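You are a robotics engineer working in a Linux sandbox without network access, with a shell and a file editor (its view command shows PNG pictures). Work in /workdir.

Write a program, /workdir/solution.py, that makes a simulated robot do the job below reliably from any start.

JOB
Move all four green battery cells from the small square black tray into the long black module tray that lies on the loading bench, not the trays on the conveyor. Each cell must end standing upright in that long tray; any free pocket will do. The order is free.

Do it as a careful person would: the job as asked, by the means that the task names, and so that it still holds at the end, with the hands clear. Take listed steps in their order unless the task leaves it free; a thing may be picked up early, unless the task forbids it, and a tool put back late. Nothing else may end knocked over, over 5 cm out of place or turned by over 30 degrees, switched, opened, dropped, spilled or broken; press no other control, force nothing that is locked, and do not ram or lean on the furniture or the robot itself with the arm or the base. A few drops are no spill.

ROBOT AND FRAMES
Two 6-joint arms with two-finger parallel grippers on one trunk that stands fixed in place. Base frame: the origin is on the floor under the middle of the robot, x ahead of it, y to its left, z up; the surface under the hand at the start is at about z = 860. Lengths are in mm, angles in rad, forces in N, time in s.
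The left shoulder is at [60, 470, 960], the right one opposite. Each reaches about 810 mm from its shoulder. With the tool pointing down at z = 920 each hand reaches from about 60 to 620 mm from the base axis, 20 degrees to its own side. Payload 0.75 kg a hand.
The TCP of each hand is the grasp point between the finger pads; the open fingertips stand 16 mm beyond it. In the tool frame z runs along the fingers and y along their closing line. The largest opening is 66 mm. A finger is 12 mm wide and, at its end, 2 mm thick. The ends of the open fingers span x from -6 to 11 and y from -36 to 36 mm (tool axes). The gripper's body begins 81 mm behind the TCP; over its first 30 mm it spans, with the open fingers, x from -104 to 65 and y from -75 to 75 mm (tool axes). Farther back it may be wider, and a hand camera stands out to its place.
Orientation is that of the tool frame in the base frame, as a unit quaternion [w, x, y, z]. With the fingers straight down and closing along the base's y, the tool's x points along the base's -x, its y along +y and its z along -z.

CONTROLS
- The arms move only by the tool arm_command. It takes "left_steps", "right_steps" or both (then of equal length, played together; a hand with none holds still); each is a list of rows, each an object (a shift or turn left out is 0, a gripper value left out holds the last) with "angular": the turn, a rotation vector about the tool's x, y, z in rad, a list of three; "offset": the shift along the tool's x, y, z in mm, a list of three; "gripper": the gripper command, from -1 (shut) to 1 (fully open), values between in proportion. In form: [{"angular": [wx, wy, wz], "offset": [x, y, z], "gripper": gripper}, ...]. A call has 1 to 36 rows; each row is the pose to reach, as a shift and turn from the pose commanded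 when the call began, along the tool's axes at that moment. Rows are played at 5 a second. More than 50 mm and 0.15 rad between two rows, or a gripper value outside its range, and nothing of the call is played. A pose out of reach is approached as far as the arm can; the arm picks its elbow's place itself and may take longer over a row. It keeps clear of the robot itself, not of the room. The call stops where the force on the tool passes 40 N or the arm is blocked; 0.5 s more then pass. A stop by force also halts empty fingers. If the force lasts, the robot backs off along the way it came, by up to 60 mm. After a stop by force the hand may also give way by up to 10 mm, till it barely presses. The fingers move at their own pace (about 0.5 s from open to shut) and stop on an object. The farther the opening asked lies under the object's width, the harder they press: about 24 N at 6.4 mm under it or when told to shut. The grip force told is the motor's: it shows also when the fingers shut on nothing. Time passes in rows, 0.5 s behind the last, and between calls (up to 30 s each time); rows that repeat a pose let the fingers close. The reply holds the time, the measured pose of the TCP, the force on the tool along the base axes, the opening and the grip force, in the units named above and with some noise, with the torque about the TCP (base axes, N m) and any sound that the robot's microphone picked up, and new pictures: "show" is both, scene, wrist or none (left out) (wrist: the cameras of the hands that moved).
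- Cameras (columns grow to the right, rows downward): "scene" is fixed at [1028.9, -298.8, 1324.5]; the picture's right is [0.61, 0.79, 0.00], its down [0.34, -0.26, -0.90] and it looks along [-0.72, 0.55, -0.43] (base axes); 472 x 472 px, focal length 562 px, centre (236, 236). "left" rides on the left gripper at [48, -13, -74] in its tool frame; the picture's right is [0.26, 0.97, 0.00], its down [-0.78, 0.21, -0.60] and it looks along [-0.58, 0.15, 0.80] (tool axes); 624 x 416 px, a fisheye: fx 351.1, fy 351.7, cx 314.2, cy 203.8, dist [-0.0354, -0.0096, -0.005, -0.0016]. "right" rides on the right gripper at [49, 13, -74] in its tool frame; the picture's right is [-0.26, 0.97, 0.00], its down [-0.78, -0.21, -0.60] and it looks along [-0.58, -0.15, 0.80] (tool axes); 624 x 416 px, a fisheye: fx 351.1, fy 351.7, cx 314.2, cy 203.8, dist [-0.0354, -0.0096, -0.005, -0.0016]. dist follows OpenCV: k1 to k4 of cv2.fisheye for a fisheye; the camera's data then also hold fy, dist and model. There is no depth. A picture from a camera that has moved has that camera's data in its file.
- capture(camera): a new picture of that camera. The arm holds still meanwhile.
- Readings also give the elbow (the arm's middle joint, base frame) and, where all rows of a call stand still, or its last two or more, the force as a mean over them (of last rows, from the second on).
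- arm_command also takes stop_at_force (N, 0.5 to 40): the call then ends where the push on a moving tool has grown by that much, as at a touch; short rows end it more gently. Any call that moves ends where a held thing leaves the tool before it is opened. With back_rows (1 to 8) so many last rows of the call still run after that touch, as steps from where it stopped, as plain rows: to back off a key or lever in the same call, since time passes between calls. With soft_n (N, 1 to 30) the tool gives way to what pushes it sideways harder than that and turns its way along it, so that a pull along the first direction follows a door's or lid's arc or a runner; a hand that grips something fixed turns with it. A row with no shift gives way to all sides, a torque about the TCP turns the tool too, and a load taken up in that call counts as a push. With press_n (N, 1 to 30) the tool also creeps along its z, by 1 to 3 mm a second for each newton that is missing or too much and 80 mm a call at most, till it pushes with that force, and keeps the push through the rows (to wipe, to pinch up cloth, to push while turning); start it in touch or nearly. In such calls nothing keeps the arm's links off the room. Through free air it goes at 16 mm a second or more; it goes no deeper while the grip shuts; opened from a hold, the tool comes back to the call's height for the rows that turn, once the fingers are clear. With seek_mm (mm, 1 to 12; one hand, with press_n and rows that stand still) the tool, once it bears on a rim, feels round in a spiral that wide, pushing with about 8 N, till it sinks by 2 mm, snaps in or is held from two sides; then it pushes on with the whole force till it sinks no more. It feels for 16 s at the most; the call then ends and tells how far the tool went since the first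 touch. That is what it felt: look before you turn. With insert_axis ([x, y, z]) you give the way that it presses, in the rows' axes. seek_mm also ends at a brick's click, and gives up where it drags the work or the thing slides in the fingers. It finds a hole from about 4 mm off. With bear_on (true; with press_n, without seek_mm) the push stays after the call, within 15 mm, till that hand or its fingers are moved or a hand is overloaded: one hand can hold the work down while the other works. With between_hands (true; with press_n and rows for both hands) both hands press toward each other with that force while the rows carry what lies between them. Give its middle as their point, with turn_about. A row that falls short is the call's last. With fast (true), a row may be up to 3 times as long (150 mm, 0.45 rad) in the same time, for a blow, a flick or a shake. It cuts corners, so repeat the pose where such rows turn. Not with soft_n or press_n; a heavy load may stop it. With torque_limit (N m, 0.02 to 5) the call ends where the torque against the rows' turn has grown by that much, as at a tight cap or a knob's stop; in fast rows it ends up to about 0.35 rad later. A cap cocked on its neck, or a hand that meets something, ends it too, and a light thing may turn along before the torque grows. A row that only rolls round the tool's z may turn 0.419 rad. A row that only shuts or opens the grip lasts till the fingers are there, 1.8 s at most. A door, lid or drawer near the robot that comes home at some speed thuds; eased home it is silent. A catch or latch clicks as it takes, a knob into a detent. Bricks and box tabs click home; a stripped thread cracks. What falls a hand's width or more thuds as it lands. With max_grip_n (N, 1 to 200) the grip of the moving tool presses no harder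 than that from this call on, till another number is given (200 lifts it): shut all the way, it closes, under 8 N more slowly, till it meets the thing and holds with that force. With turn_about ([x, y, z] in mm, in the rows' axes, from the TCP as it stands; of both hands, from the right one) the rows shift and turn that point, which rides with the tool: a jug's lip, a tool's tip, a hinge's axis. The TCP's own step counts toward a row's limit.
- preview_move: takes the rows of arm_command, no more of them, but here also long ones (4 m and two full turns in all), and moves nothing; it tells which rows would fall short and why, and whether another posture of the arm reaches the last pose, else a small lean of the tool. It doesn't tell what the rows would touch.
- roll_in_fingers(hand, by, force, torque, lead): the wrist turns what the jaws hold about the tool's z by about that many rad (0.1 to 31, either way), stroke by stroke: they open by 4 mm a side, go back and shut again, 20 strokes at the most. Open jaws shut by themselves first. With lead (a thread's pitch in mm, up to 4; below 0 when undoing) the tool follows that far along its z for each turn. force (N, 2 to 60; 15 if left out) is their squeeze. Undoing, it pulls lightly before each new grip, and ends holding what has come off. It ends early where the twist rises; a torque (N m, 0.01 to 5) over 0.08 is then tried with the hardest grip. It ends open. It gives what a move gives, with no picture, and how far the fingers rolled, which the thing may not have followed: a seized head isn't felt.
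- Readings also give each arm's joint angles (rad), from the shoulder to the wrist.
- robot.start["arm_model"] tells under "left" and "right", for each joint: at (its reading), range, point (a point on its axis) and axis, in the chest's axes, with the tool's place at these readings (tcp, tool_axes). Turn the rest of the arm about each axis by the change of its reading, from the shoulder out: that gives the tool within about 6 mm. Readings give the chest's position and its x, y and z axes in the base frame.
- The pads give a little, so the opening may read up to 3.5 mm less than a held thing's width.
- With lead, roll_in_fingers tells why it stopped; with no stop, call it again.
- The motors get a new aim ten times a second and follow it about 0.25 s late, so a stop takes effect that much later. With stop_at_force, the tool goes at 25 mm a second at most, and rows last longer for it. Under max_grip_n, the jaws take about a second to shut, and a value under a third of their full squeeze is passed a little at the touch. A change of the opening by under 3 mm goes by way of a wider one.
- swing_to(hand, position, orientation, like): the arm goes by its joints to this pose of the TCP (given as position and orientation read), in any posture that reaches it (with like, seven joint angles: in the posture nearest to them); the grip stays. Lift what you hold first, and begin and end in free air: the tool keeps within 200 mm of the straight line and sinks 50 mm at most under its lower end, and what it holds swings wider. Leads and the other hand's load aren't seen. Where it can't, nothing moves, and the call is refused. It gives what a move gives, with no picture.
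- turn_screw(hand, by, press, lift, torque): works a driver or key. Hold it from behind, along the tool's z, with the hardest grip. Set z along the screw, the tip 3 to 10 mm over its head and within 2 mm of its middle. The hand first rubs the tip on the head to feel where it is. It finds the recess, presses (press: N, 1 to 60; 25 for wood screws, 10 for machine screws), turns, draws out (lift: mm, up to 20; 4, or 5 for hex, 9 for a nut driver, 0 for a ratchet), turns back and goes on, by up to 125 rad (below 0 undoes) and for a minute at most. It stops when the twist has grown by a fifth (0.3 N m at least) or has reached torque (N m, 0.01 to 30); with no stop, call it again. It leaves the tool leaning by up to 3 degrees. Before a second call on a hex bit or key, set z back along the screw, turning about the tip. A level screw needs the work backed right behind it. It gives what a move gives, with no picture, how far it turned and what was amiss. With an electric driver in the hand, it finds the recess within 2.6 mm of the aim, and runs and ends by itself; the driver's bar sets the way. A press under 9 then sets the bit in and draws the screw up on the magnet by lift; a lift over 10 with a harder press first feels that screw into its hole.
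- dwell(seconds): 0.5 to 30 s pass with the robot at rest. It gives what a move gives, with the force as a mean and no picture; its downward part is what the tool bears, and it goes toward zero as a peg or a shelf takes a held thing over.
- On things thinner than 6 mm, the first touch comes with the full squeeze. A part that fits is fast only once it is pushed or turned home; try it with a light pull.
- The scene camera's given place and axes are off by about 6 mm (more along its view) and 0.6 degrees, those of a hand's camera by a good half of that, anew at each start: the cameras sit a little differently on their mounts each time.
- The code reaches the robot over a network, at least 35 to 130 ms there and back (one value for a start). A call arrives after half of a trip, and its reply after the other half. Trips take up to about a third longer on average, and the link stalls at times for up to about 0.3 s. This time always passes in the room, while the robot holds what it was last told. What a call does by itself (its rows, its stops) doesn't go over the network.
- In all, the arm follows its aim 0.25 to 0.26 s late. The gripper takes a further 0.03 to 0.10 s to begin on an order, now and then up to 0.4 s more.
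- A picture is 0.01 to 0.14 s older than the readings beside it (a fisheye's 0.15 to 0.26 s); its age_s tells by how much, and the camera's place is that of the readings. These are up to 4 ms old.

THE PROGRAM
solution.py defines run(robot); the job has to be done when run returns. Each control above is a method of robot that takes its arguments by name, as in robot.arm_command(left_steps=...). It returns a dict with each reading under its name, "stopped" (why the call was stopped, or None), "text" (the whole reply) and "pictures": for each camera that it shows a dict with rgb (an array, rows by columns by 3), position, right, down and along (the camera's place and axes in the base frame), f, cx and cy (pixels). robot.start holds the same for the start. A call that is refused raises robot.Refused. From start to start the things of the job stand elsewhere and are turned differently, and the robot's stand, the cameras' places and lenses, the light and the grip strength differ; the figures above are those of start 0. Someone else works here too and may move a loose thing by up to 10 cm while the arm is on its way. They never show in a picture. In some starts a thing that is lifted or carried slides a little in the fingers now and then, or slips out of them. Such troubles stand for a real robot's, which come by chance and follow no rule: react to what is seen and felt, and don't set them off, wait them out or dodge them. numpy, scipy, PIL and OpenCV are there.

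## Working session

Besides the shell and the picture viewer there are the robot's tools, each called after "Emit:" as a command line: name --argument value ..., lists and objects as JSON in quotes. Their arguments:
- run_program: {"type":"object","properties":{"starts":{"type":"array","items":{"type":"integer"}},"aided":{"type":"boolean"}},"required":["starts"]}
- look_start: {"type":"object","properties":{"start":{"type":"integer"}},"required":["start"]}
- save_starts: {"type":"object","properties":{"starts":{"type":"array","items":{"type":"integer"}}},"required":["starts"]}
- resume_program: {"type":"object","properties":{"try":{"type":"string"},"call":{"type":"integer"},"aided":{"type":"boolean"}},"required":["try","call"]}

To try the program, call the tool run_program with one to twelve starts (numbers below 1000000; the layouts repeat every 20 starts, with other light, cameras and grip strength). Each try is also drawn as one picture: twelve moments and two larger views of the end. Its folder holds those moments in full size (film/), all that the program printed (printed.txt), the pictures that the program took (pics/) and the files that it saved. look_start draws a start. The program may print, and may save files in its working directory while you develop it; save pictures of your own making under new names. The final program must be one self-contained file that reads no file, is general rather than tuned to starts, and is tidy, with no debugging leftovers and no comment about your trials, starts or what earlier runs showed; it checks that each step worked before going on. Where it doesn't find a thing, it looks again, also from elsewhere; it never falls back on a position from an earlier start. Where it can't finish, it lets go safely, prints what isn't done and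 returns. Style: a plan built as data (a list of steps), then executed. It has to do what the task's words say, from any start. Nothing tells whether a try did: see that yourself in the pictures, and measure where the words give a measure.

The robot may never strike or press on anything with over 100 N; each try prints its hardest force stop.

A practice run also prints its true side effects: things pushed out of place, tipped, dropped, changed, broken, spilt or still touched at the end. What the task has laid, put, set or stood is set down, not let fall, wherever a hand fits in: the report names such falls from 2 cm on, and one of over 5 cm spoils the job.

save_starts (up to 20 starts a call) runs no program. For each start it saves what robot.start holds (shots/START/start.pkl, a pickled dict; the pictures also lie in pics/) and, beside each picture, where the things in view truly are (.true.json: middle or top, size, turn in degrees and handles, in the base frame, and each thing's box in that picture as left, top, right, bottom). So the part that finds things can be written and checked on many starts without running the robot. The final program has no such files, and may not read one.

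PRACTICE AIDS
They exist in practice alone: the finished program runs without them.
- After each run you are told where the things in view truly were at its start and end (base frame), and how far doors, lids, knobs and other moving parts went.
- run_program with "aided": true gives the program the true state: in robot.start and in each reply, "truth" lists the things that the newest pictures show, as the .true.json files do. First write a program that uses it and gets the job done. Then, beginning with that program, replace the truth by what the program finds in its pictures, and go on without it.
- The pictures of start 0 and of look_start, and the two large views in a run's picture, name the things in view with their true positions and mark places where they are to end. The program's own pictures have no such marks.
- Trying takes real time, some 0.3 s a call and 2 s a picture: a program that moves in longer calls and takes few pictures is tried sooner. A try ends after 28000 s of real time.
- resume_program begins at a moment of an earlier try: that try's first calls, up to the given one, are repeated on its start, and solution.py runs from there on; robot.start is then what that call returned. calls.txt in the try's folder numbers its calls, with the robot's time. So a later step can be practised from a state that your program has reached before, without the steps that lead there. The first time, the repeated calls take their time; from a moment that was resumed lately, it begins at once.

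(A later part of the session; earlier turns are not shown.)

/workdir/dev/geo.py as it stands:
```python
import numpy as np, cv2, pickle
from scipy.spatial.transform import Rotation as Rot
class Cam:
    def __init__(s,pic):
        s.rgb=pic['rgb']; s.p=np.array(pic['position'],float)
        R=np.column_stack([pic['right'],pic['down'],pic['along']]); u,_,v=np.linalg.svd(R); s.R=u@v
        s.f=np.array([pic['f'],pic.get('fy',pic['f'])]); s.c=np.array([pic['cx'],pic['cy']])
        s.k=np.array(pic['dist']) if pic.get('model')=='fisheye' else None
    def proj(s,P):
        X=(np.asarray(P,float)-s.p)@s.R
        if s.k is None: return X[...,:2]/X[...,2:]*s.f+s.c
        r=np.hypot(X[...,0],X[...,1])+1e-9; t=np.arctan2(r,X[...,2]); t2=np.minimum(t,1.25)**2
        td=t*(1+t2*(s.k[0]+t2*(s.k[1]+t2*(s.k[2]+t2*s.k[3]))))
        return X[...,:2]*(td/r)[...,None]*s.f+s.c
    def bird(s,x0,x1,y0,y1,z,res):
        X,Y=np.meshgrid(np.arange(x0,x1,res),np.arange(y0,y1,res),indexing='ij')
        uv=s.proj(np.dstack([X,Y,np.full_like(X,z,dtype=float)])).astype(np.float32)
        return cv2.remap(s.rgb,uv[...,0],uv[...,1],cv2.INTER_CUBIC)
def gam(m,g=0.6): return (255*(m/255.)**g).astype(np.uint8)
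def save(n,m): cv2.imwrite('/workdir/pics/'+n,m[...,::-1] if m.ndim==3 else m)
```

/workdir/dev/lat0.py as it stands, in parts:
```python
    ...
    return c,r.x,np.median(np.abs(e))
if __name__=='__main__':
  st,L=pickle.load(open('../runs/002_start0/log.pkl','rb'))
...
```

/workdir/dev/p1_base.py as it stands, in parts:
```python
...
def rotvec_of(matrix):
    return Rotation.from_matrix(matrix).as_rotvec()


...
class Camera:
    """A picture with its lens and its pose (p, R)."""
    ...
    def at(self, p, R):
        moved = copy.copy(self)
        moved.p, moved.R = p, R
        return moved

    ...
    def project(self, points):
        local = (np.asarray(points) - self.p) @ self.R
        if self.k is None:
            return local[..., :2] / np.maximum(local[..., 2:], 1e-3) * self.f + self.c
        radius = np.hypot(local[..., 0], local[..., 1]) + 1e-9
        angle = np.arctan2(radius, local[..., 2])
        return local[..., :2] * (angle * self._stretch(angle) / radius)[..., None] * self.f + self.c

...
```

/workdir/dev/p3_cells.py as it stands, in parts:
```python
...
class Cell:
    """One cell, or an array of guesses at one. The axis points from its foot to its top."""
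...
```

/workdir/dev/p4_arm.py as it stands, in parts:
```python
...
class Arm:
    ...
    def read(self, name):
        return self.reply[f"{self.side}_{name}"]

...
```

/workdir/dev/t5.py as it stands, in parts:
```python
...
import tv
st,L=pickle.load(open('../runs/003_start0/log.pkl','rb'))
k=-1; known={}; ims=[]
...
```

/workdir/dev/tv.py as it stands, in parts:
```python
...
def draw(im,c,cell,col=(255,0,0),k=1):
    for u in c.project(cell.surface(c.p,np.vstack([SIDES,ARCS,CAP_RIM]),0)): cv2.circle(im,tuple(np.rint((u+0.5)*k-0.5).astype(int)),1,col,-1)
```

```bash
cd /workdir/dev; cat p4_arm.py; cat dbg.py
```

```text
# ---------------------------------------------------------------- the arms

class Arm:
    """One arm, moved by poses (p, R) of its tool as its camera corrects them."""
    JOINTS = [0, 1, 3, 4, 5, 6]
    PLAY = np.array([3.0, 15.0, 5.5, 3.0, 4.0, 4.0]) / 1000  # by how much friction makes each joint trail its command

    def __init__(self, robot, side):
        self.robot, self.side, self.reply = robot, side, robot.start
        model, chest = robot.start["arm_model"][side], np.array(robot.start["chest position"])
        self.home = np.array(model["at"])[self.JOINTS]
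        self.limits = np.array(model["range"])[self.JOINTS].T
        self.points = np.array(model["point"])[self.JOINTS] + chest
        self.axes = unit(np.array(model["axis"])[self.JOINTS])
        self.home_p = np.array(model["tcp"]) + chest
        self.home_R = Rotation.from_matrix(np.transpose(model["tool_axes"])).as_matrix()
        self.shoulder = self.points[1]
        self.outward = np.sign(self.shoulder[1])
        self.lead = np.zeros(6)                    # of the commands over the joints
        self.droop, self.rise = np.eye(3), 0.0     # the tool's true turn and height against its readings
        self.finger_offset = np.zeros(3)
        self.fingers_measured = False
        self.held = None                           # the cell in the fingers, in tool axes

    def read(self, name):
        return self.reply[f"{self.side}_{name}"]

    @property
    def angles(self):
        return np.array(self.read("joint angles"))[self.JOINTS]

    @property
    def read_pose(self):
        return np.array(self.read("position")), Rotation.from_quat(np.roll(self.read("orientation"), -1)).as_matrix()

    @property
    def pose(self):
        p, R = self.read_pose
        return p + self.rise * UP, R @ self.droop

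    @property
    def pad(self):
        return PAD_MIDDLE + self.finger_offset

    @property
    def gripping(self):
        return abs(self.read("grip_width") - 2 * CELL_R) < 4 and self.read("grasp_force") > 3

    def facing(self, point):
        return bearing(point - self.shoulder)

    def forward(self, angles):
        """The tool's pose and the Jacobian at these joint angles."""
        R, shift, axes, points = np.eye(3), np.zeros(3), [], []
        for axis, point, step in zip(self.axes, self.points, turn(self.axes * (angles - self.home)[:, None])):
            axes.append(R @ axis)
            points.append(R @ point + shift)
            shift, R = shift + R @ (point - step @ point), R @ step
        p = R @ self.home_p + shift
        return p, R @ self.home_R, np.vstack([np.cross(axes, p - np.array(points)).T, np.transpose(axes)])

    def solve(self, p, R, angles):
        """Joint angles near the given ones that put the tool at this pose, or None."""
        weights = np.repeat([1.0, 200.0], 3)
        for _ in range(40):
            here, axes, jacobian = self.forward(angles)
            miss = np.append(p - here, rotvec_of(R @ axes.T)) * weights
            if length(miss) < 0.03:
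                return angles
            jacobian = jacobian * weights[:, None]
            step = np.linalg.solve(jacobian.T @ jacobian + 30 * np.eye(6), jacobian.T @ miss)
            angles = np.clip(angles + step / max(1, np.abs(step).max() / 0.3), *self.limits)
        return None

    def posture(self, p, R):
        """Joint angles for this corrected pose, well within the joints' ranges, or None."""
        angles = self.solve(p - self.rise * UP, R @ self.droop.T, self.home)
        margins = np.array([0.1, 0.1, 0.4, 0.1, 0.1, 0.1])
        within = angles is not None and (angles > self.limits[0] + margins).all() and (angles < self.limits[1] - 0.1).all()
        return angles if within else None

    def reaches(self, p, R):
        """Whether the tool can be at this pose and straight above it at travelling height."""
        return all(self.posture(point, R) is not None for point in (at_height(p, max(p[2], TRAVEL_Z)), p))

    def play(self, rows, lead, aim, **options):
        """Plays rows that end with the joints' commands at aim + lead."""
        before = self.angles
        self.reply = self.robot.arm_command(**{f"{self.side}_steps": rows}, **options)
        driven = (self.angles - before) * lead > 0.002 * self.PLAY
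        self.lead = np.where(driven, lead, np.clip(aim + lead - self.angles, -self.PLAY, self.PLAY))
        if self.reply["stopped"]:
            raise Trouble(f"the {self.side} arm was stopped: {self.reply['stopped']}")

    def move(self, p, R, pace=25.0):
        """Moves the tool in a straight line, pace mm a row, each joint's command running ahead by its play."""
        here, axes = self.pose
        angles, lead = self.angles, self.lead
        start_p, start_R, _ = self.forward(angles)
        shift = p - here
        goal = self.posture(p, R) if length(rotvec_of(R @ axes.T)) > 0.5 else angles
        goal = None if goal is None else self.solve(start_p + shift, start_R @ self.droop @ axes.T @ R @ self.droop.T, goal)
        if goal is None:
            raise Trouble(f"the {self.side} arm cannot reach {p.round()}")
        swing = goal - angles
        turns = [self.forward(angles + part * swing)[1] for part in np.linspace(0, 1, 5)]
        twist = 4 * max(length(rotvec_of(a.T @ b)) for a, b in zip(turns, turns[1:]))
        count = int(max(length(shift) / pace, twist / 0.08)) + 1
        first, path = angles, []
        for part in np.arange(1, count + 1) / count:
            last, angles = angles, self.solve(start_p + part * shift, self.forward(first + part * swing)[1], angles)
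            if angles is None:
                raise Trouble(f"the {self.side} arm has no straight way to {p.round()}")
            lead = np.clip(lead + (angles - last) * self.PLAY / 0.001, -self.PLAY, self.PLAY)
            path.append((angles, lead))
        base = first + self.lead
        for chunk in (path[i:i + 36] for i in range(0, count, 36)):
            base_p, base_R, _ = self.forward(base)
            aims = [self.forward(angles + lead) for angles, lead in chunk]
            rows = [{"offset": ((aim_p - base_p) @ base_R).tolist(), "angular": rotvec_of(base_R.T @ aim_R).tolist()}
                    for aim_p, aim_R, _ in aims]
            self.play(rows, chunk[-1][1], chunk[-1][0])
            base = sum(chunk[-1])

    def rise_clear(self):
        p, R = self.pose
        if p[2] < TRAVEL_Z - 15:
            self.move(at_height(p, TRAVEL_Z), R, pace=15)

    def travel(self, p, R):
        """Goes up, across at travelling height and down."""
        self.rise_clear()
        self.move(at_height(p, max(p[2], TRAVEL_Z)), R)
        if p[2] < TRAVEL_Z:
            self.move(p, R, pace=15)

    def set_opening(self, opening):
        self.play([{"gripper": 2 * opening / FULL_OPENING - 1}] * 4, self.lead, self.angles)

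    def camera(self, fresh=True):
        """The hand's picture, posed by the corrected readings and with the fingers masked."""
        if fresh:
            self.play([{"offset": [0, 0, 0]}], self.lead, self.angles, show="wrist")
        cam = Camera(self.reply["pictures"][self.side])
        (read_p, read_R), (p, R) = self.read_pose, self.pose
        cam = cam.at(p + R @ read_R.T @ (cam.p - read_p), R @ read_R.T @ cam.R)
        for side in (-1, 1):
            finger = (FINGER_HULL + [0, self.read("grip_width") / 2, 0]) * [1, side, 1] + self.finger_offset
            cam.cover(cam.hidden, p + finger @ R.T, 2 if self.fingers_measured else 8)
        return cam

    def correct(self, assumed, found):
        """Takes over the correction that led from one pose of the camera to the other."""
        p, R = self.pose
        tilt = found.R @ assumed.R.T
        self.rise += (found.p - p - tilt @ (assumed.p - p))[2]
        self.droop = self.droop @ R.T @ tilt @ R


@dataclass
class View:
    """What one picture of a hand's camera shows."""
    cam: Camera
    pockets: np.ndarray
    trays: dict
    held: Cell = None

    @cached_property
    def cells(self):
        return find_cells(self.cam, self.trays, self.held)

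    def seated(self, cell, kind):
        tray = self.trays.get(kind)
        return (tray is not None and cell.upright and cell.foot[2] < FLOOR_Z + 3
                and apart(tray.nearest(cell.foot), cell.foot) < 4)


# development wrapper: logging only
import pickle as _pk, time as _t, os as _os
np.set_printoptions(suppress=True,linewidth=220,precision=1)
class _Rec:
    def __init__(s,robot): s._r=robot; s.start=robot.start; s.Refused=robot.Refused; s.log=[]
    def __getattr__(s,n):
        def f(**k):
            r=getattr(s._r,n)(**k); s.log.append((n,k,r)); return r
        return f
_F=open('trace.txt','w') if _os.path.exists('printed.txt') else None
def _p(*a): print(*a,file=_F,flush=True)
def _wrap(cls,name,after=None,before=None):
    f=getattr(cls,name)
    def g(self,*a,**k):
        if before: before(self,*a,**k)
        try: r=f(self,*a,**k)
        except Trouble as e:
            if name in ('execute','plan'): _p('!! TROUBLE',e)
            raise
        if after: after(self,r,*a,**k)
        return r
    setattr(cls,name,g)
def _mv(s,r,p,R,pace=25): _p('  move #%d'%len(s.robot.log),s.side[0],'t',s.reply['time_s'],p,'err',s.pose[0]-p,'rot',np.degrees(rotvec_of(s.pose[1]@R.T)),'lean %.0f'%np.degrees(np.arccos(-R[2,2].clip(-1,1))),'F',s.read('wrist_force'))
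def _lk(s,v,arm=None,fresh=True):
    a=arm or s.arm
    _p('  look #%d'%len(s.robot.log),a.side[0],len(v.pockets),{k:t.middle[:2].round().tolist() for k,t in v.trays.items()},'rise %.1f'%a.rise,np.degrees(rotvec_of(a.droop)),*(['held',a.held.middle-a.pad,np.degrees(a.held.axis[:2]),'%.2f'%a.held.support] if a.held is not None else []))
    s.robot.views.append((len(s.robot.log),a.side,v.cam.p,v.cam.R,a.pose,a.finger_offset,v.trays,v.held))
_fc=find_cells
def find_cells(*a):
    r=_fc(*a); _p('    cells',*['%s %.2f/%.2f;'%(c.middle,c.axis[2],c.support) for c in r]); return r
_wrap(Arm,'move',_mv); _wrap(Job,'look',_lk)
_wrap(Job,'lower_to',lambda s,r,z,pace:_p('    foot',r,'aim %.1f'%(z-FLOOR_Z)))
_wrap(Job,'measure_fingers',lambda s,r:_p('  fingers',s.arm.side,s.arm.finger_offset))
for _n in ['find','grasp','lift','carry','insert','release','survey','execute','plan']+[n for n in ['relay','turn_over','let_go'] if hasattr(Job,n)]:
    _wrap(Job,_n,before=(lambda n:lambda s,*a,**k:_p(n.upper(),*(a if n=='find' else [])))(_n))
def run(robot):
    rec=_Rec(robot); rec.views=[]; t=_t.time()
    try: Job(rec).run()
    finally:
        import cv2 as _c
        log=[(n,k,{**r,'pictures':{c:{**p,'rgb':_c.imencode('.png',p['rgb'])[1]} for c,p in (r.get('pictures') or {}).items()}}) for n,k,r in rec.log]
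        V=[(n,s,p,R,po,fo,{k:(t_.yaw,t_.pockets) for k,t_ in tr.items()},(h.middle,h.axis) if h else None) for n,s,p,R,po,fo,tr,h in rec.views]
        _pk.dump((rec.start,log,V),open('log.pkl','wb')); _p('real %.0f cpu %.0f'%(_t.time()-t,_t.process_time()))
```

```bash
cd /workdir/dev; cat p5_job.py; cat tv.py
```

```text
# ---------------------------------------------------------------- the job

@dataclass
class Step:
    action: str               # a method of Job
    place: np.ndarray = None  # roughly where, for the steps that need it


@dataclass
class Sighting:
    place: np.ndarray
    done: bool


PLACING = ["carry", "insert", "release"]


class Job:
    def __init__(self, robot):
        self.robot = robot
        self.arms = [Arm(robot, side) for side in ("left", "right")]
        self.arm = None      # the one at work
        self.trays = {}      # as last seen
        self.cell = None     # the one to be picked up
        self.pocket = None   # the one it is to go into
        self.view = None

    # -- looking

    def look(self, arm=None, fresh=True):
        arm = arm or self.arm
        assumed = arm.camera(fresh)
        cam, pockets, patches = level_camera(assumed, arm.pose[0])
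        arm.correct(assumed, cam)
        self.view = View(cam, pockets, identify_trays(cam, pockets, patches, self.trays))
        self.trays.update(self.view.trays)
        if arm.held is not None:
            p, R = arm.pose
            floor = HIDDEN_Z if patches else 0
            self.view.held = arm.gripping and find_held_cell(cam, arm.held.carried(p, R), p + R @ arm.pad, R, floor)
            if not self.view.held:
                raise Trouble("the cell is not to be seen between the fingers")
            arm.held = self.view.held.carried(-p @ R, R.T)
        return self.view

    def look_at(self, place, z):
        """Looks from the height z, with the place in the free middle of the picture."""
        arm = self.arm
        yaw = arm.facing(place)
        for lean in LEANS:
            R = tool_axes(yaw, lean)
            p = at_height(place, z) - heading(yaw) * ((z + 75 - TRAY_TOP_Z) * np.tan(0.4 + 0.6 * lean) - 50)
            if arm.posture(p, R) is not None:
                arm.travel(p, R)
                return self.look()
        raise Trouble(f"the {arm.side} arm cannot look at {place.round()}")

    def lookouts(self, sightings):
        """Places worth a look, the likeliest first."""
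        spots = green_spots(Camera(self.robot.capture(camera="scene")["pictures"]["scene"]))
        for spot in spots:
            if all(apart(spot, sighting.place) > 60 for sighting in sightings):
                yield np.mean([other for other in spots if apart(other, spot) < 200], 0)
        for spot in spots:
            if all(apart(spot, sighting.place) > 45 for sighting in sightings):
                yield spot
        if "square" in self.trays:
            yield self.trays["square"].middle
        middle = self.trays["long"].middle[1] if "long" in self.trays else 0
        for y in (100, 300, -100, -300):
            for x in (330, 500, 650):
                yield np.array([x, middle + y, TRAY_TOP_Z])

    def survey(self):
        """Looks round till the long tray and all the cells are found."""
        sightings = []
        for place in self.lookouts(sightings):
            self.engage(self.arm_for([place]))
            try:
                view = self.look_at(place, LOOKOUT_Z)
            except Trouble as trouble:
                print(trouble)
                continue
            earlier = list(sightings)
            for cell in view.cells:
                sighting = Sighting(cell.middle, view.seated(cell, "long"))
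                same = min(earlier, key=lambda other: apart(other.place, cell.middle), default=None)
                if same is None or apart(same.place, cell.middle) > 40:
                    sightings.append(sighting)
                else:
                    earlier = [other for other in earlier if other is not same]
                    same.done = same.done or sighting.done
            if len(sightings) >= CELL_COUNT and "long" in self.trays:
                break
        return sightings

    # -- the arms' turns

    def arm_for(self, *targets):
        """The arm with the least reach to go to one place of each of the targets."""
        def stretch(arm):
            return max(apart(places, arm.shoulder).min() for places in targets) - 25 * (arm is self.arm)
        return min(self.arms, key=stretch)

    @staticmethod
    def park(arm):
        home = at_height(arm.shoulder + [240, 0, 0], LOOKOUT_Z)
        if length(arm.pose[0] - home) > 30:
            arm.travel(home, tool_axes(0.0, 0.0))

    def engage(self, arm):
        """Makes this the arm at work, with the other out of its way."""
        if arm is not self.arm:
            self.park(next(other for other in self.arms if other is not arm))
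            self.arm = arm

    def measure_fingers(self):
        """Finds the fingertips against the bare bench, since the camera sits a little differently on each mount."""
        arm = self.arm
        for ahead, aside in ((240, 0), (240, 90), (240, -90), (330, 90), (330, -40), (300, 170), (200, -160)):
            arm.travel(at_height(arm.shoulder + [ahead, aside * arm.outward, 0], TRAVEL_Z), tool_axes(0.0, 0.0))
            cam, (p, R) = arm.camera(), arm.pose
            offset = find_finger_offset(cam.at((cam.p - p) @ R, R.T @ cam.R), arm.read("grip_width"))
            if offset is not None:
                arm.finger_offset = offset
                break
        arm.fingers_measured = True

    # -- the steps

    def find(self, place):
        """Goes to the cell near this place with the arm that reaches best."""
        self.engage(self.arm_for([place], self.usable_pockets(self.trays["long"])))
        self.arm.set_opening(FULL_OPENING)
        if not self.arm.fingers_measured:
            self.measure_fingers()
        view = self.look_at(place, TRAVEL_Z + 20)
        waiting = [cell for cell in view.cells if not view.seated(cell, "long")]
        if not waiting:
            raise Trouble(f"no cell to be moved is near {place.round()}")
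        self.cell = min(waiting, key=lambda cell: apart(cell.middle, place))

    def grip_pose(self, cell):
        """The tool's pose for gripping the cell, leaning as little as the reach to it and to the long tray allows."""
        arm = self.arm
        if not cell.upright:
            raise Trouble("the cell is lying")
        point = cell.top - cell.axis * GRIP_DEPTH
        pockets = self.usable_pockets(self.trays["long"])
        pocket = at_height(pockets[np.argsort(apart(pockets, arm.shoulder))[len(pockets) // 6]], point[2])
        for lean in LEANS:
            R = tool_axes(arm.facing(point), lean)
            if arm.reaches(point - R @ arm.pad, R) and arm.reaches(pocket, tool_axes(arm.facing(pocket), lean)):
                return point, R
        raise Trouble(f"the {arm.side} arm cannot reach the cell at {point.round()}")

    def grasp(self):
        """Comes down round the cell in stages, finding it anew at each, and shuts the fingers."""
        arm = self.arm
        point, R = self.grip_pose(self.cell)
        arm.travel(point + 55 * UP - R @ arm.pad, R)
        for height in (12, 0, 0, 0, None):
            cell = min(self.look().cells, key=lambda cell: apart(cell.middle, self.cell.middle), default=None)
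            if cell is None or apart(cell.middle, self.cell.middle) > 20:
                raise Trouble("the cell is no longer where it was")
            self.cell, point = cell, cell.top - cell.axis * GRIP_DEPTH
            p, axes = arm.pose
            miss = p + axes @ arm.pad - point
            if apart(miss, 0 * miss) < (1.5 if height is not None else 3) and abs(miss[2]) < 4:
                break
            if height is None:
                raise Trouble("the fingers do not settle round the cell")
            arm.move(point + height * UP - R @ arm.pad, R, pace=8)
        arm.set_opening(0)
        if not arm.gripping:
            raise Trouble("the fingers did not close on the cell")
        p, R = arm.pose
        arm.held = self.cell.carried(-p @ R, R.T)

    def lift(self):
        p, R = self.arm.pose
        self.arm.move(p + 25 * UP, R, pace=4)
        self.arm.rise_clear()
        if self.look().held.foot[2] < TRAY_TOP_Z + 30:
            raise Trouble("the cell did not come up")

    @staticmethod
    def usable_pockets(tray):
        """Those with other pockets all round, for the camera to go by."""
        return tray.pockets[(tray.margins(tray.pockets) > [28, 50]).all(1)]

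    def pose_over(self, pocket, z):
        """The tool's pose that has the held cell upright over the pocket, its foot at the height z."""
        held = self.arm.held
        R = tool_axes(self.arm.facing(pocket), np.arctan2(-held.axis[0], -held.axis[2]))
        R = turn(np.cross(R @ held.axis, UP)) @ R
        return at_height(pocket, z) - R @ held.foot, R

    def choose_pocket(self, pockets, near):
        """The pocket nearest to near that is within reach and leaves the fingers room."""
        for cell in self.view.cells:
            pockets = pockets[np.min([apart(pockets, end) for end in (cell.foot, cell.middle, cell.top)], 0) > CELL_SPACING]
        for pocket in pockets[np.argsort(apart(pockets, near) + 0.7 * apart(pockets, self.arm.shoulder))]:
            if self.arm.reaches(*self.pose_over(pocket, FLOOR_Z)):
                return pocket
        return None

    def carry(self, kind="long"):
        """Takes the cell over a pocket that is seen to be free."""
        arm = self.arm
        near = arm.pose[0]
        pocket = self.choose_pocket(self.usable_pockets(self.trays[kind]), near)
        for _ in range(6):
            if pocket is None:
                break
            p, R = self.pose_over(pocket, FLOOR_Z + CELL_LENGTH + 22)
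            arm.move(p, R, pace=20)
            view, near = self.look(), pocket
            pockets = self.usable_pockets(self.trays[kind])
            empty = cKDTree(view.pockets).query(pockets)[0] < 2 if kind in view.trays else np.zeros(len(pockets), bool)
            pocket = self.choose_pocket(pockets[empty & (apart(pockets, near) < 30)], near)
            if pocket is not None:
                self.pocket = kind, pocket
                return
            pocket = self.choose_pocket(pockets[apart(pockets, near) > 30], near)
        raise Trouble(f"no free pocket of the {kind} tray is in sight and reach")

    def lower_to(self, z, pace):
        """Brings the cell's foot to the height z on the pocket's axis. Gives where it then is, from the pocket's floor."""
        kind, pocket = self.pocket
        self.arm.move(*self.pose_over(pocket, z), pace=pace)
        view = self.look()
        if kind not in view.trays or apart(view.trays[kind].nearest(pocket), pocket) > 7:
            raise Trouble("the pocket is no longer where it was")
        pocket = view.trays[kind].nearest(pocket)
        self.pocket = kind, pocket
        return view.held.foot - at_height(pocket, FLOOR_Z)

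    def insert(self):
        """Centres the cell just over the pocket, then lowers it to the floor; where it meets the rim, it starts over."""
        self.lower_to(TRAY_TOP_Z + 35, 12)
        if any(apart(cell.middle, self.pocket[1]) < CELL_SPACING - 15 for cell in self.view.cells):
            raise Trouble("another cell is too near the pocket")
        for _ in range(4):
            self.lower_to(TRAY_TOP_Z + 15, 6)
            for clearance in (8, 6.5, 5, 4):
                if length(self.lower_to(TRAY_TOP_Z + clearance, 3) * FLAT) < 0.9:
                    break
            if self.lower_to(FLOOR_Z + 3, 2.5)[2] < THROAT_Z - FLOOR_Z - 3 and self.lower_to(FLOOR_Z - 3, 2)[2] < 3:
                return
        raise Trouble("the cell does not go into the pocket")

    def release(self):
        """Lets go, rises and sees that the cell stands in its pocket."""
        kind, pocket = self.pocket
        self.arm.held = None
        self.arm.set_opening(RELEASE_OPENING)
        self.arm.rise_clear()
        view = self.look()
        if not any(view.seated(cell, kind) and apart(cell.foot, pocket) < 10 for cell in view.cells):
            raise Trouble("the cell is not seen standing in its pocket")

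    # -- planning and running

    def plan(self):
        """The steps that are left, and how many cells stand in the long tray."""
        if self.arm is not None and self.arm.held is not None:
            return [Step(action) for action in ["lift"] + PLACING], None
        sightings = self.survey()
        places = [sighting.place for sighting in sightings if not sighting.done and "long" in self.trays]
        places.sort(key=lambda place: -self.arm.outward * place[1])
        steps = []
        for place in places:
            steps += [Step("find", place)] + [Step(action) for action in ["grasp", "lift"] + PLACING]
        return steps, sum(sighting.done for sighting in sightings)

    def execute(self, steps):
        for step in steps:
            getattr(self, step.action)(*([] if step.place is None else [step.place]))

    def recover(self):
        """After a trouble: an empty hand opens and rises."""
        arm = self.arm
        if arm is not None and (arm.held is None or not arm.gripping):
            arm.held = None
            arm.set_opening(RELEASE_OPENING)
            arm.rise_clear()

    def run(self):
        for arm in self.arms:
            self.look(arm, fresh=False)
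        placed = None
        for _ in range(ROUNDS):
            try:
                self.recover()
                steps, placed = self.plan()
                if not steps:
                    break
                self.execute(steps)
            except (Trouble, self.robot.Refused) as trouble:
                print(f"Trying again: {trouble}")
        for arm in self.arms:
            self.park(arm)
        print("placed", placed)


def run(robot):
    Job(robot).run()
import os; os.environ['OMP_NUM_THREADS']='1'; os.environ['OPENBLAS_NUM_THREADS']='1'
for f in ['p1_base','p2_trays','p3_cells']: exec(compile(open(f'/workdir/dev/{f}.py').read(),f,'exec'))
import pickle,time,json
from geo import save,gam
np.set_printoptions(suppress=True,linewidth=200,precision=2)
def qR(q): return Rotation.from_quat([*q[1:],q[0]]).as_matrix()
def mk(pic,r,h):
    c=Camera(pic); p=np.array(r[h+'_position']); R=qR(r[h+'_orientation']); w=r[h+'_grip_width']
    for s in (-1,1): c.cover(c.hidden,p+((FINGER_HULL+[0,w/2,0])*[1,s,1])@R.T,6)
    return c,p,R,w
def draw(im,c,cell,col=(255,0,0),k=1):
    for u in c.project(cell.surface(c.p,np.vstack([SIDES,ARCS,CAP_RIM]),0)): cv2.circle(im,tuple(np.rint((u+0.5)*k-0.5).astype(int)),1,col,-1)
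```

```bash
cd /workdir/runs/004_start0; ls pics | head -50; cat printed.txt | head -60; cat ../../dev/geo.py
```

```text
000_left.json
000_left.png
000_right.json
000_right.png
000_scene.json
000_scene.png
001_scene.json
001_scene.png
005_left.json
005_left.png
007_left.json
007_left.png
010_left.json
010_left.png
014_left.json
014_left.png
016_left.json
016_left.png
020_left.json
020_left.png
022_left.json
022_left.png
025_left.json
025_left.png
030_left.json
030_left.png
032_left.json
032_left.png
035_left.json
035_left.png
037_left.json
037_left.png
040_left.json
040_left.png
042_left.json
042_left.png
045_left.json
045_left.png
047_left.json
047_left.png
049_left.json
049_left.png
052_left.json
052_left.png
054_left.json
054_left.png
057_left.json
057_left.png
059_left.json
059_left.png
Trying again: the cell is not to be seen between the fingers
Trying again: the left arm cannot reach [ 486.  192. 1000.]
Trying again: the left arm cannot reach [ 485.  192. 1000.]
Trying again: the left arm cannot reach [ 486.  193. 1000.]
Trying again: the left arm cannot reach [ 485.  193. 1000.]
Trying again: the left arm cannot reach [ 485.  192. 1000.]
Trying again: the left arm cannot reach [ 485.  192. 1007.]
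Trying again: the left arm cannot reach [ 485.  192. 1007.]
Trying again: the left arm cannot reach [ 485.  192. 1007.]
Trying again: the left arm cannot reach [ 485.  192. 1007.]
Trying again: the left arm cannot reach [ 485.  192. 1007.]
Trying again: the left arm cannot reach [ 485.  192. 1007.]
Traceback (most recent call last):
  File "solution.py", line 1100, in run
    try: Job(rec).run()
         ~~~~~~~~~~~~^^
  File "solution.py", line 1057, in run
    self.park(arm)
    ~~~~~~~~~^^^^^
  File "solution.py", line 863, in park
    arm.travel(home, tool_axes(0.0, 0.0))
    ~~~~~~~~~~^^^^^^^^^^^^^^^^^^^^^^^^^^^
  File "solution.py", line 709, in travel
    self.rise_clear()
    ~~~~~~~~~~~~~~~^^
  File "solution.py", line 705, in rise_clear
    self.move(at_height(p, TRAVEL_Z), R, pace=15)
    ~~~~~~~~~^^^^^^^^^^^^^^^^^^^^^^^^^^^^^^^^^^^^
  File "solution.py", line 1078, in g
    try: r=f(self,*a,**k)
           ~^^^^^^^^^^^^^
  File "solution.py", line 681, in move
    raise Trouble(f"the {self.side} arm cannot reach {p.round()}")
<run_path>.Trouble: the left arm cannot reach [ 485.  192. 1000.]
import numpy as np, cv2, pickle
from scipy.spatial.transform import Rotation as Rot
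class Cam:
    def __init__(s,pic):
        s.rgb=pic['rgb']; s.p=np.array(pic['position'],float)
        R=np.column_stack([pic['right'],pic['down'],pic['along']]); u,_,v=np.linalg.svd(R); s.R=u@v
        s.f=np.array([pic['f'],pic.get('fy',pic['f'])]); s.c=np.array([pic['cx'],pic['cy']])
        s.k=np.array(pic['dist']) if pic.get('model')=='fisheye' else None
    def proj(s,P):
        X=(np.asarray(P,float)-s.p)@s.R
        if s.k is None: return X[...,:2]/X[...,2:]*s.f+s.c
        r=np.hypot(X[...,0],X[...,1])+1e-9; t=np.arctan2(r,X[...,2]); t2=np.minimum(t,1.25)**2
        td=t*(1+t2*(s.k[0]+t2*(s.k[1]+t2*(s.k[2]+t2*s.k[3]))))
        return X[...,:2]*(td/r)[...,None]*s.f+s.c
    def bird(s,x0,x1,y0,y1,z,res):
        X,Y=np.meshgrid(np.arange(x0,x1,res),np.arange(y0,y1,res),indexing='ij')
        uv=s.proj(np.dstack([X,Y,np.full_like(X,z,dtype=float)])).astype(np.float32)
        return cv2.remap(s.rgb,uv[...,0],uv[...,1],cv2.INTER_CUBIC)
def gam(m,g=0.6): return (255*(m/255.)**g).astype(np.uint8)
def save(n,m): cv2.imwrite('/workdir/pics/'+n,m[...,::-1] if m.ndim==3 else m)
```

View /workdir/runs/004_start0/film.png

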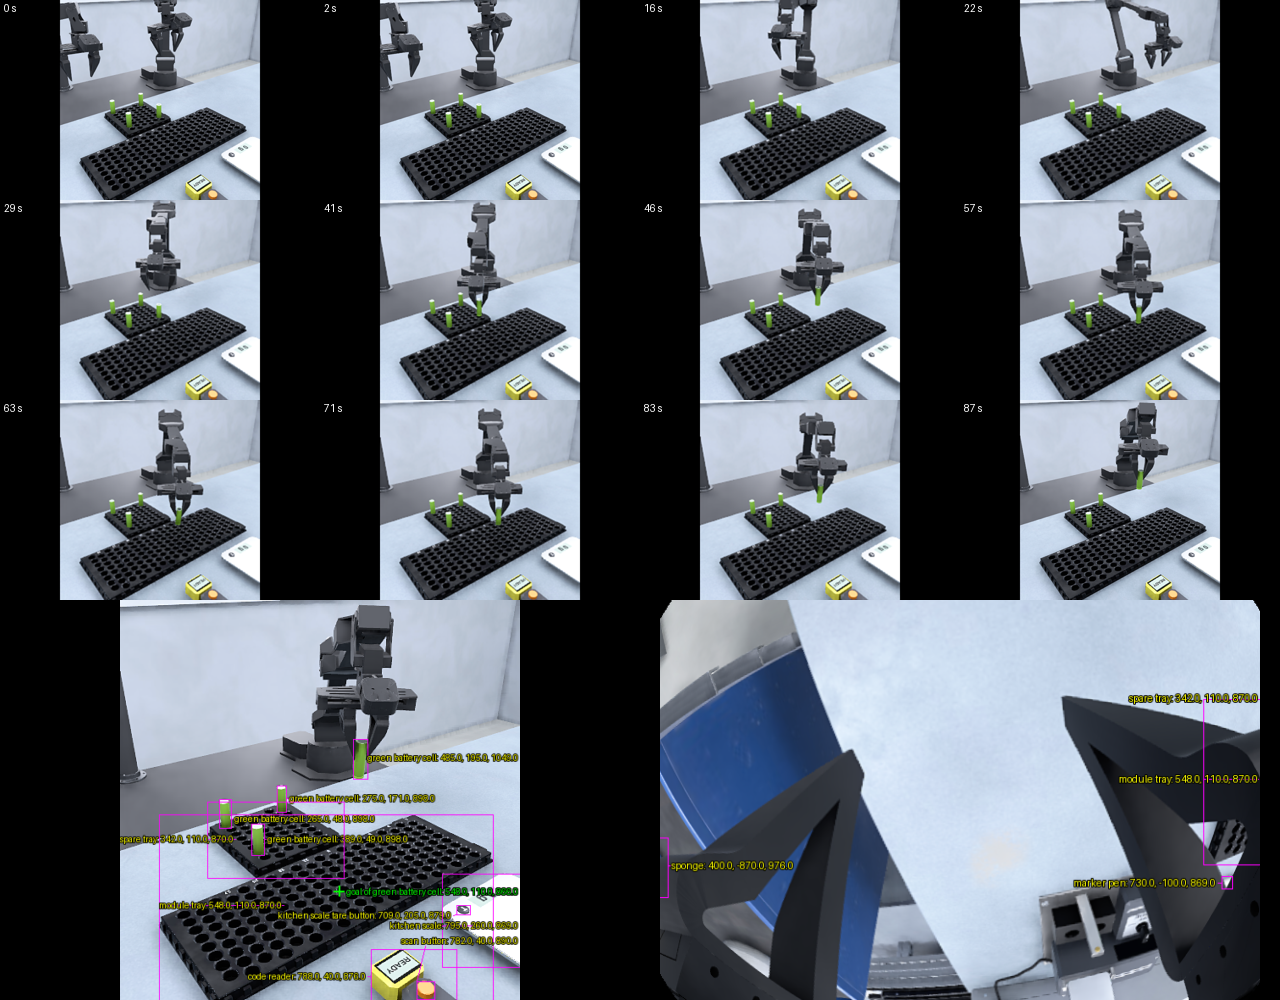

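```bash
cd /workdir/dev; cat > rv.py <<'E'
# replay views of a run: python rv.py RUN call1 call2 ...
import sys
exec(open('/workdir/dev/tv.py').read())
def load(run):
    import glob
    d=glob.glob(f'/workdir/runs/{run}*')[0]
    start,log,V=pickle.load(open(d+'/log.pkl','rb'))
    for n,k,r in log:
        for c,p in r['pictures'].items(): p['rgb']=cv2.imdecode(p['rgb'],1)
    return start,log,V
def camof(start,log,v):
    n,side,p,R=v[:4]
    r=log[n-1][2] if n else start
    return Camera(r['pictures'][side]).at(p,R), r['pictures'][side]['rgb'], r
if __name__=='__main__':
    start,log,V=load(sys.argv[1])
    ims=[]
    for n in map(int,sys.argv[2:]):
        vs=[v for v in V if v[0]==n]
        if vs:
            v=vs[0]; cam,rgb,r=camof(start,log,v)
            im=gam(rgb).copy()
            for k,(yaw,pk) in v[6].items():
                for u in cam.project(pk): cv2.circle(im,tuple(np.rint(u).astype(int).tolist()),2,(255,255,0),-1)
            if v[7] is not None: draw(im,cam,Cell(*v[7]))
        else:
            im=gam(list(log[n-1][2]['pictures'].values())[0]['rgb']).copy(); im=cv2.resize(im,(624,416))
        cv2.putText(im,str(n),(5,25),0,0.8,(255,0,255),2); ims.append(im)
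    while len(ims)%2: ims.append(ims[0]*0)
    save('rv.png',np.vstack([np.hstack(ims[i:i+2]) for i in range(0,len(ims),2)]))
E
python3 rv.py 004 38 40 44 46 48 50
```

```text
(no output)
```

View /workdir/pics/rv.png

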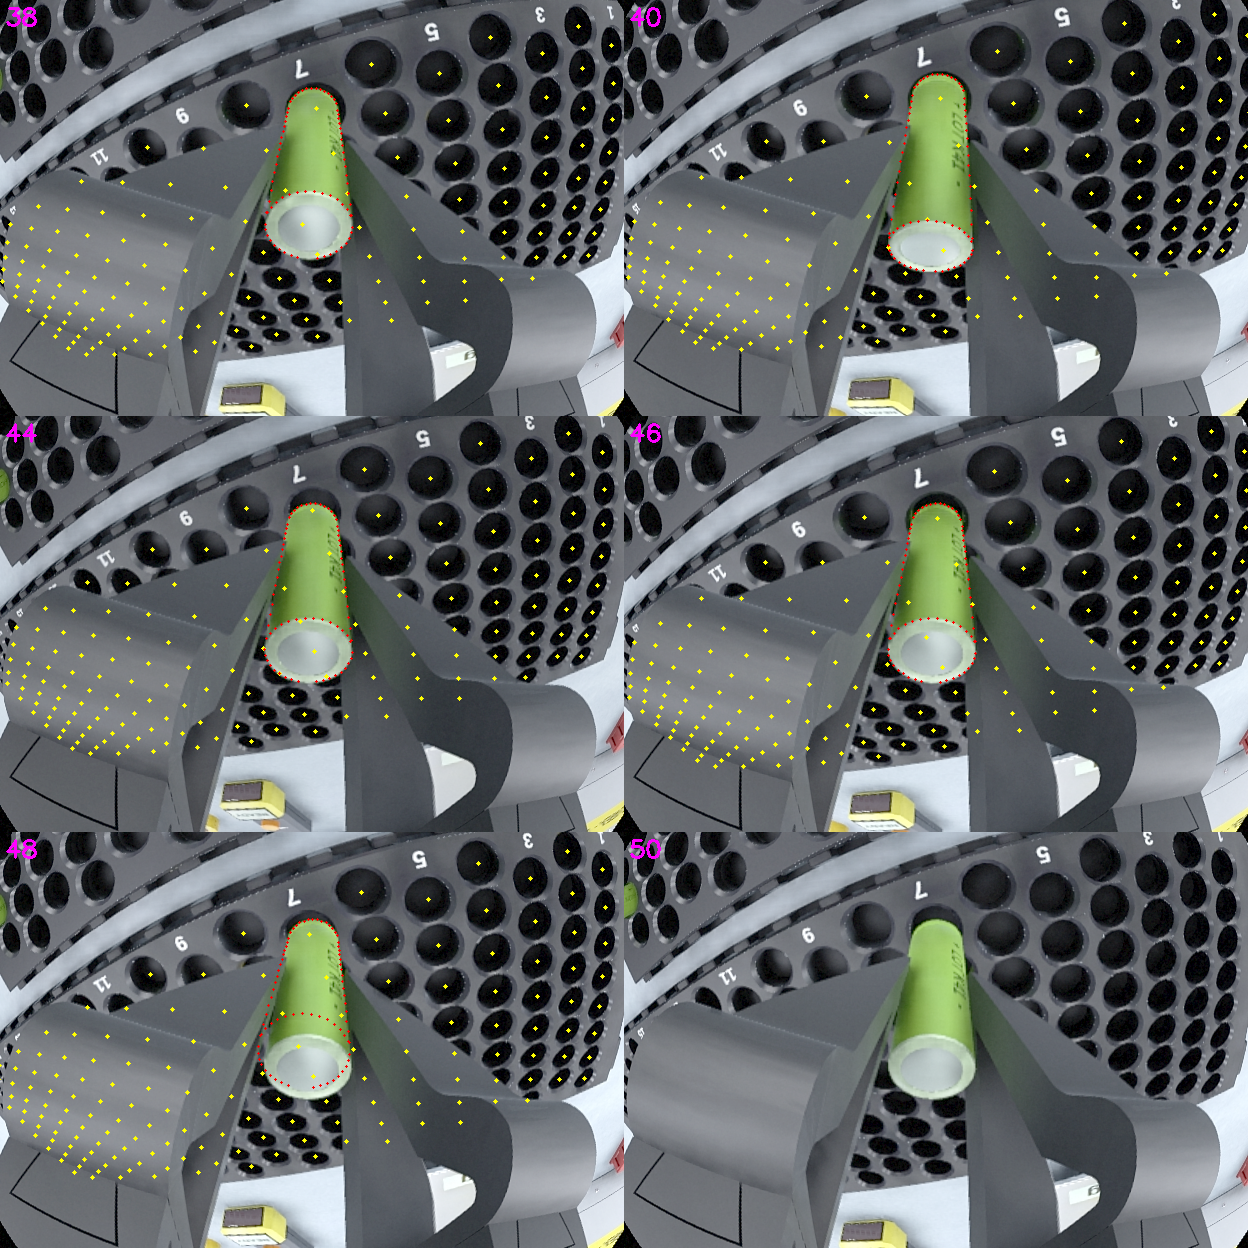

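```bash
cd /workdir/dev; cat > t6.py <<'E'
import sys
exec(open('/workdir/dev/rv.py').read().split("if __name__")[0])
start,log,V=load('004')
for i,(n,k,r) in enumerate(log,1):
    if i<36: continue
    if 'left_position' not in r: continue
    p=np.array(r['left_position']); R=qR(r['left_orientation'])
    s=''
    if 'left' in r['pictures']:
        c=Camera(r['pictures']['left']); s=str((c.p-p)@R)+' age %s'%r['pictures']['left'].get('age_s')
    print(i,r['time_s'],p,np.degrees(rotvec_of(R@np.diag([-1,1,-1.]))),r['left_grip_width'],r['left_grasp_force'],r['left_wrist_force'],s,r['stopped'])
for v in V[-6:]:
    p,R=v[4]; print(v[0],v[2],p,(v[2]-p)@R)
E
python3 t6.py
```

```text
36 58.3 [482.1 193.  935.6] [ -4.19  -0.35 -33.74] 17.0 24.1 [9.0, -6.0, 2.4] [ 48.96 -12.8  -74.44] age 0.226 None
37 59.4 [480.4 191.4 932.9] [ -4.07  -0.23 -33.23] 17.0 24.4 [16.6, -9.3, 2.0]  None
38 60.2 [480.3 191.5 932.7] [ -4.07  -0.23 -33.23] 17.0 24.1 [14.8, -9.1, 2.3] [ 49.13 -12.78 -74.31] age 0.247 None
39 62.4 [484.6 190.5 927.4] [ -4.89  -2.21 -33.98] 17.3 24.1 [7.4, -4.2, 11.9]  None
40 63.2 [484.7 190.8 927.3] [ -4.89  -2.21 -33.98] 17.0 23.7 [6.5, -3.8, 12.3] [ 48.77 -12.53 -74.52] age 0.227 None
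41 64.7 [475.6 195.6 930.2] [ -4.54  -7.91 -34.22] 17.0 23.8 [19.7, -10.7, 0.1]  None
42 65.5 [475.3 195.4 930.1] [ -4.42  -7.92 -34.11] 17.0 24.3 [18.5, -12.1, -1.2] [ 48.86 -12.58 -74.41] age 0.249 None
43 67.0 [479.8 193.2 942. ] [ -4.19  -2.79 -33.15] 17.0 24.0 [-18.5, 10.9, -4.0]  None
44 67.8 [480.1 193.  941.8] [ -4.19  -2.68 -33.15] 17.0 23.9 [-17.0, 11.7, -4.3] [ 48.95 -12.79 -74.62] age 0.221 None
45 70.8 [482.  192.2 927.5] [ -4.19  -2.91 -34.2 ] 17.0 23.8 [-8.7, 4.2, 12.4]  None
46 71.7 [482.3 192.  927.4] [ -4.19  -3.02 -34.2 ] 17.0 24.0 [-4.3, 1.5, 13.9] [ 48.8  -12.56 -74.48] age 0.227 None
47 73.3 [479.7 195.1 937.8] [ -4.19  -1.28 -33.84] 17.0 23.9 [-7.2, 4.7, -7.4]  None
48 74.1 [480.2 194.9 938.9] [ -4.19  -1.4  -33.84] 17.0 24.2 [-8.1, 4.3, -7.9] [ 48.88 -12.67 -74.38] age 0.246 None
49 75.6 [485.8 192.6 940. ] [ -4.77   2.91 -33.5 ] 17.0 24.0 [-20.2, 12.2, -4.4]  None
50 76.5 [486.  192.6 940.7] [ -4.77   2.91 -33.5 ] 17.0 24.5 [-20.7, 11.7, -5.3] [ 48.97 -13.18 -74.33] age 0.228 None
51 79.0 [485.7 192.  959.7] [ -4.77   3.37 -33.25] 17.0 24.0 [-2.8, 0.3, -8.4]  None
52 81.1 [484.7 192.3 984.1] [ -5.     3.6  -33.25] 17.0 23.2 [-3.5, 2.4, -8.5]  None
53 83.1 [ 485.5  192.9 1014.6] [ -5.     3.02 -33.  ] 17.0 23.8 [-23.0, 14.3, -10.3]  None
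54 85.2 [ 485.4  192.7 1040.3] [ -5.11   2.9  -33.  ] 17.0 24.0 [-25.4, 14.9, -12.6]  None
55 87.2 [ 485.1  192.5 1065.5] [ -5.     3.02 -33.  ] 17.0 23.9 [-27.5, 15.7, -14.7]  None
38 [ 432.95  208.01 1002.75] [480.3  191.5  928.01] [ 49.14 -12.78 -74.32]
40 [435.94 209.75 995.89] [484.7  190.8  922.72] [ 48.79 -12.53 -74.57]
42 [419.64 215.75 992.3 ] [475.3  195.4  924.59] [ 48.99 -12.61 -74.65]
44 [ 429.8   210.35 1009.65] [480.1  193.   936.34] [ 49.6  -12.95 -75.85]
46 [431.83 210.65 995.27] [482.3  192.   920.52] [ 52.12 -13.38 -80.79]
48 [ 429.55  213.91 1008.67] [480.2 194.9 922.5] [  68.25  -17.6  -111.89]
```

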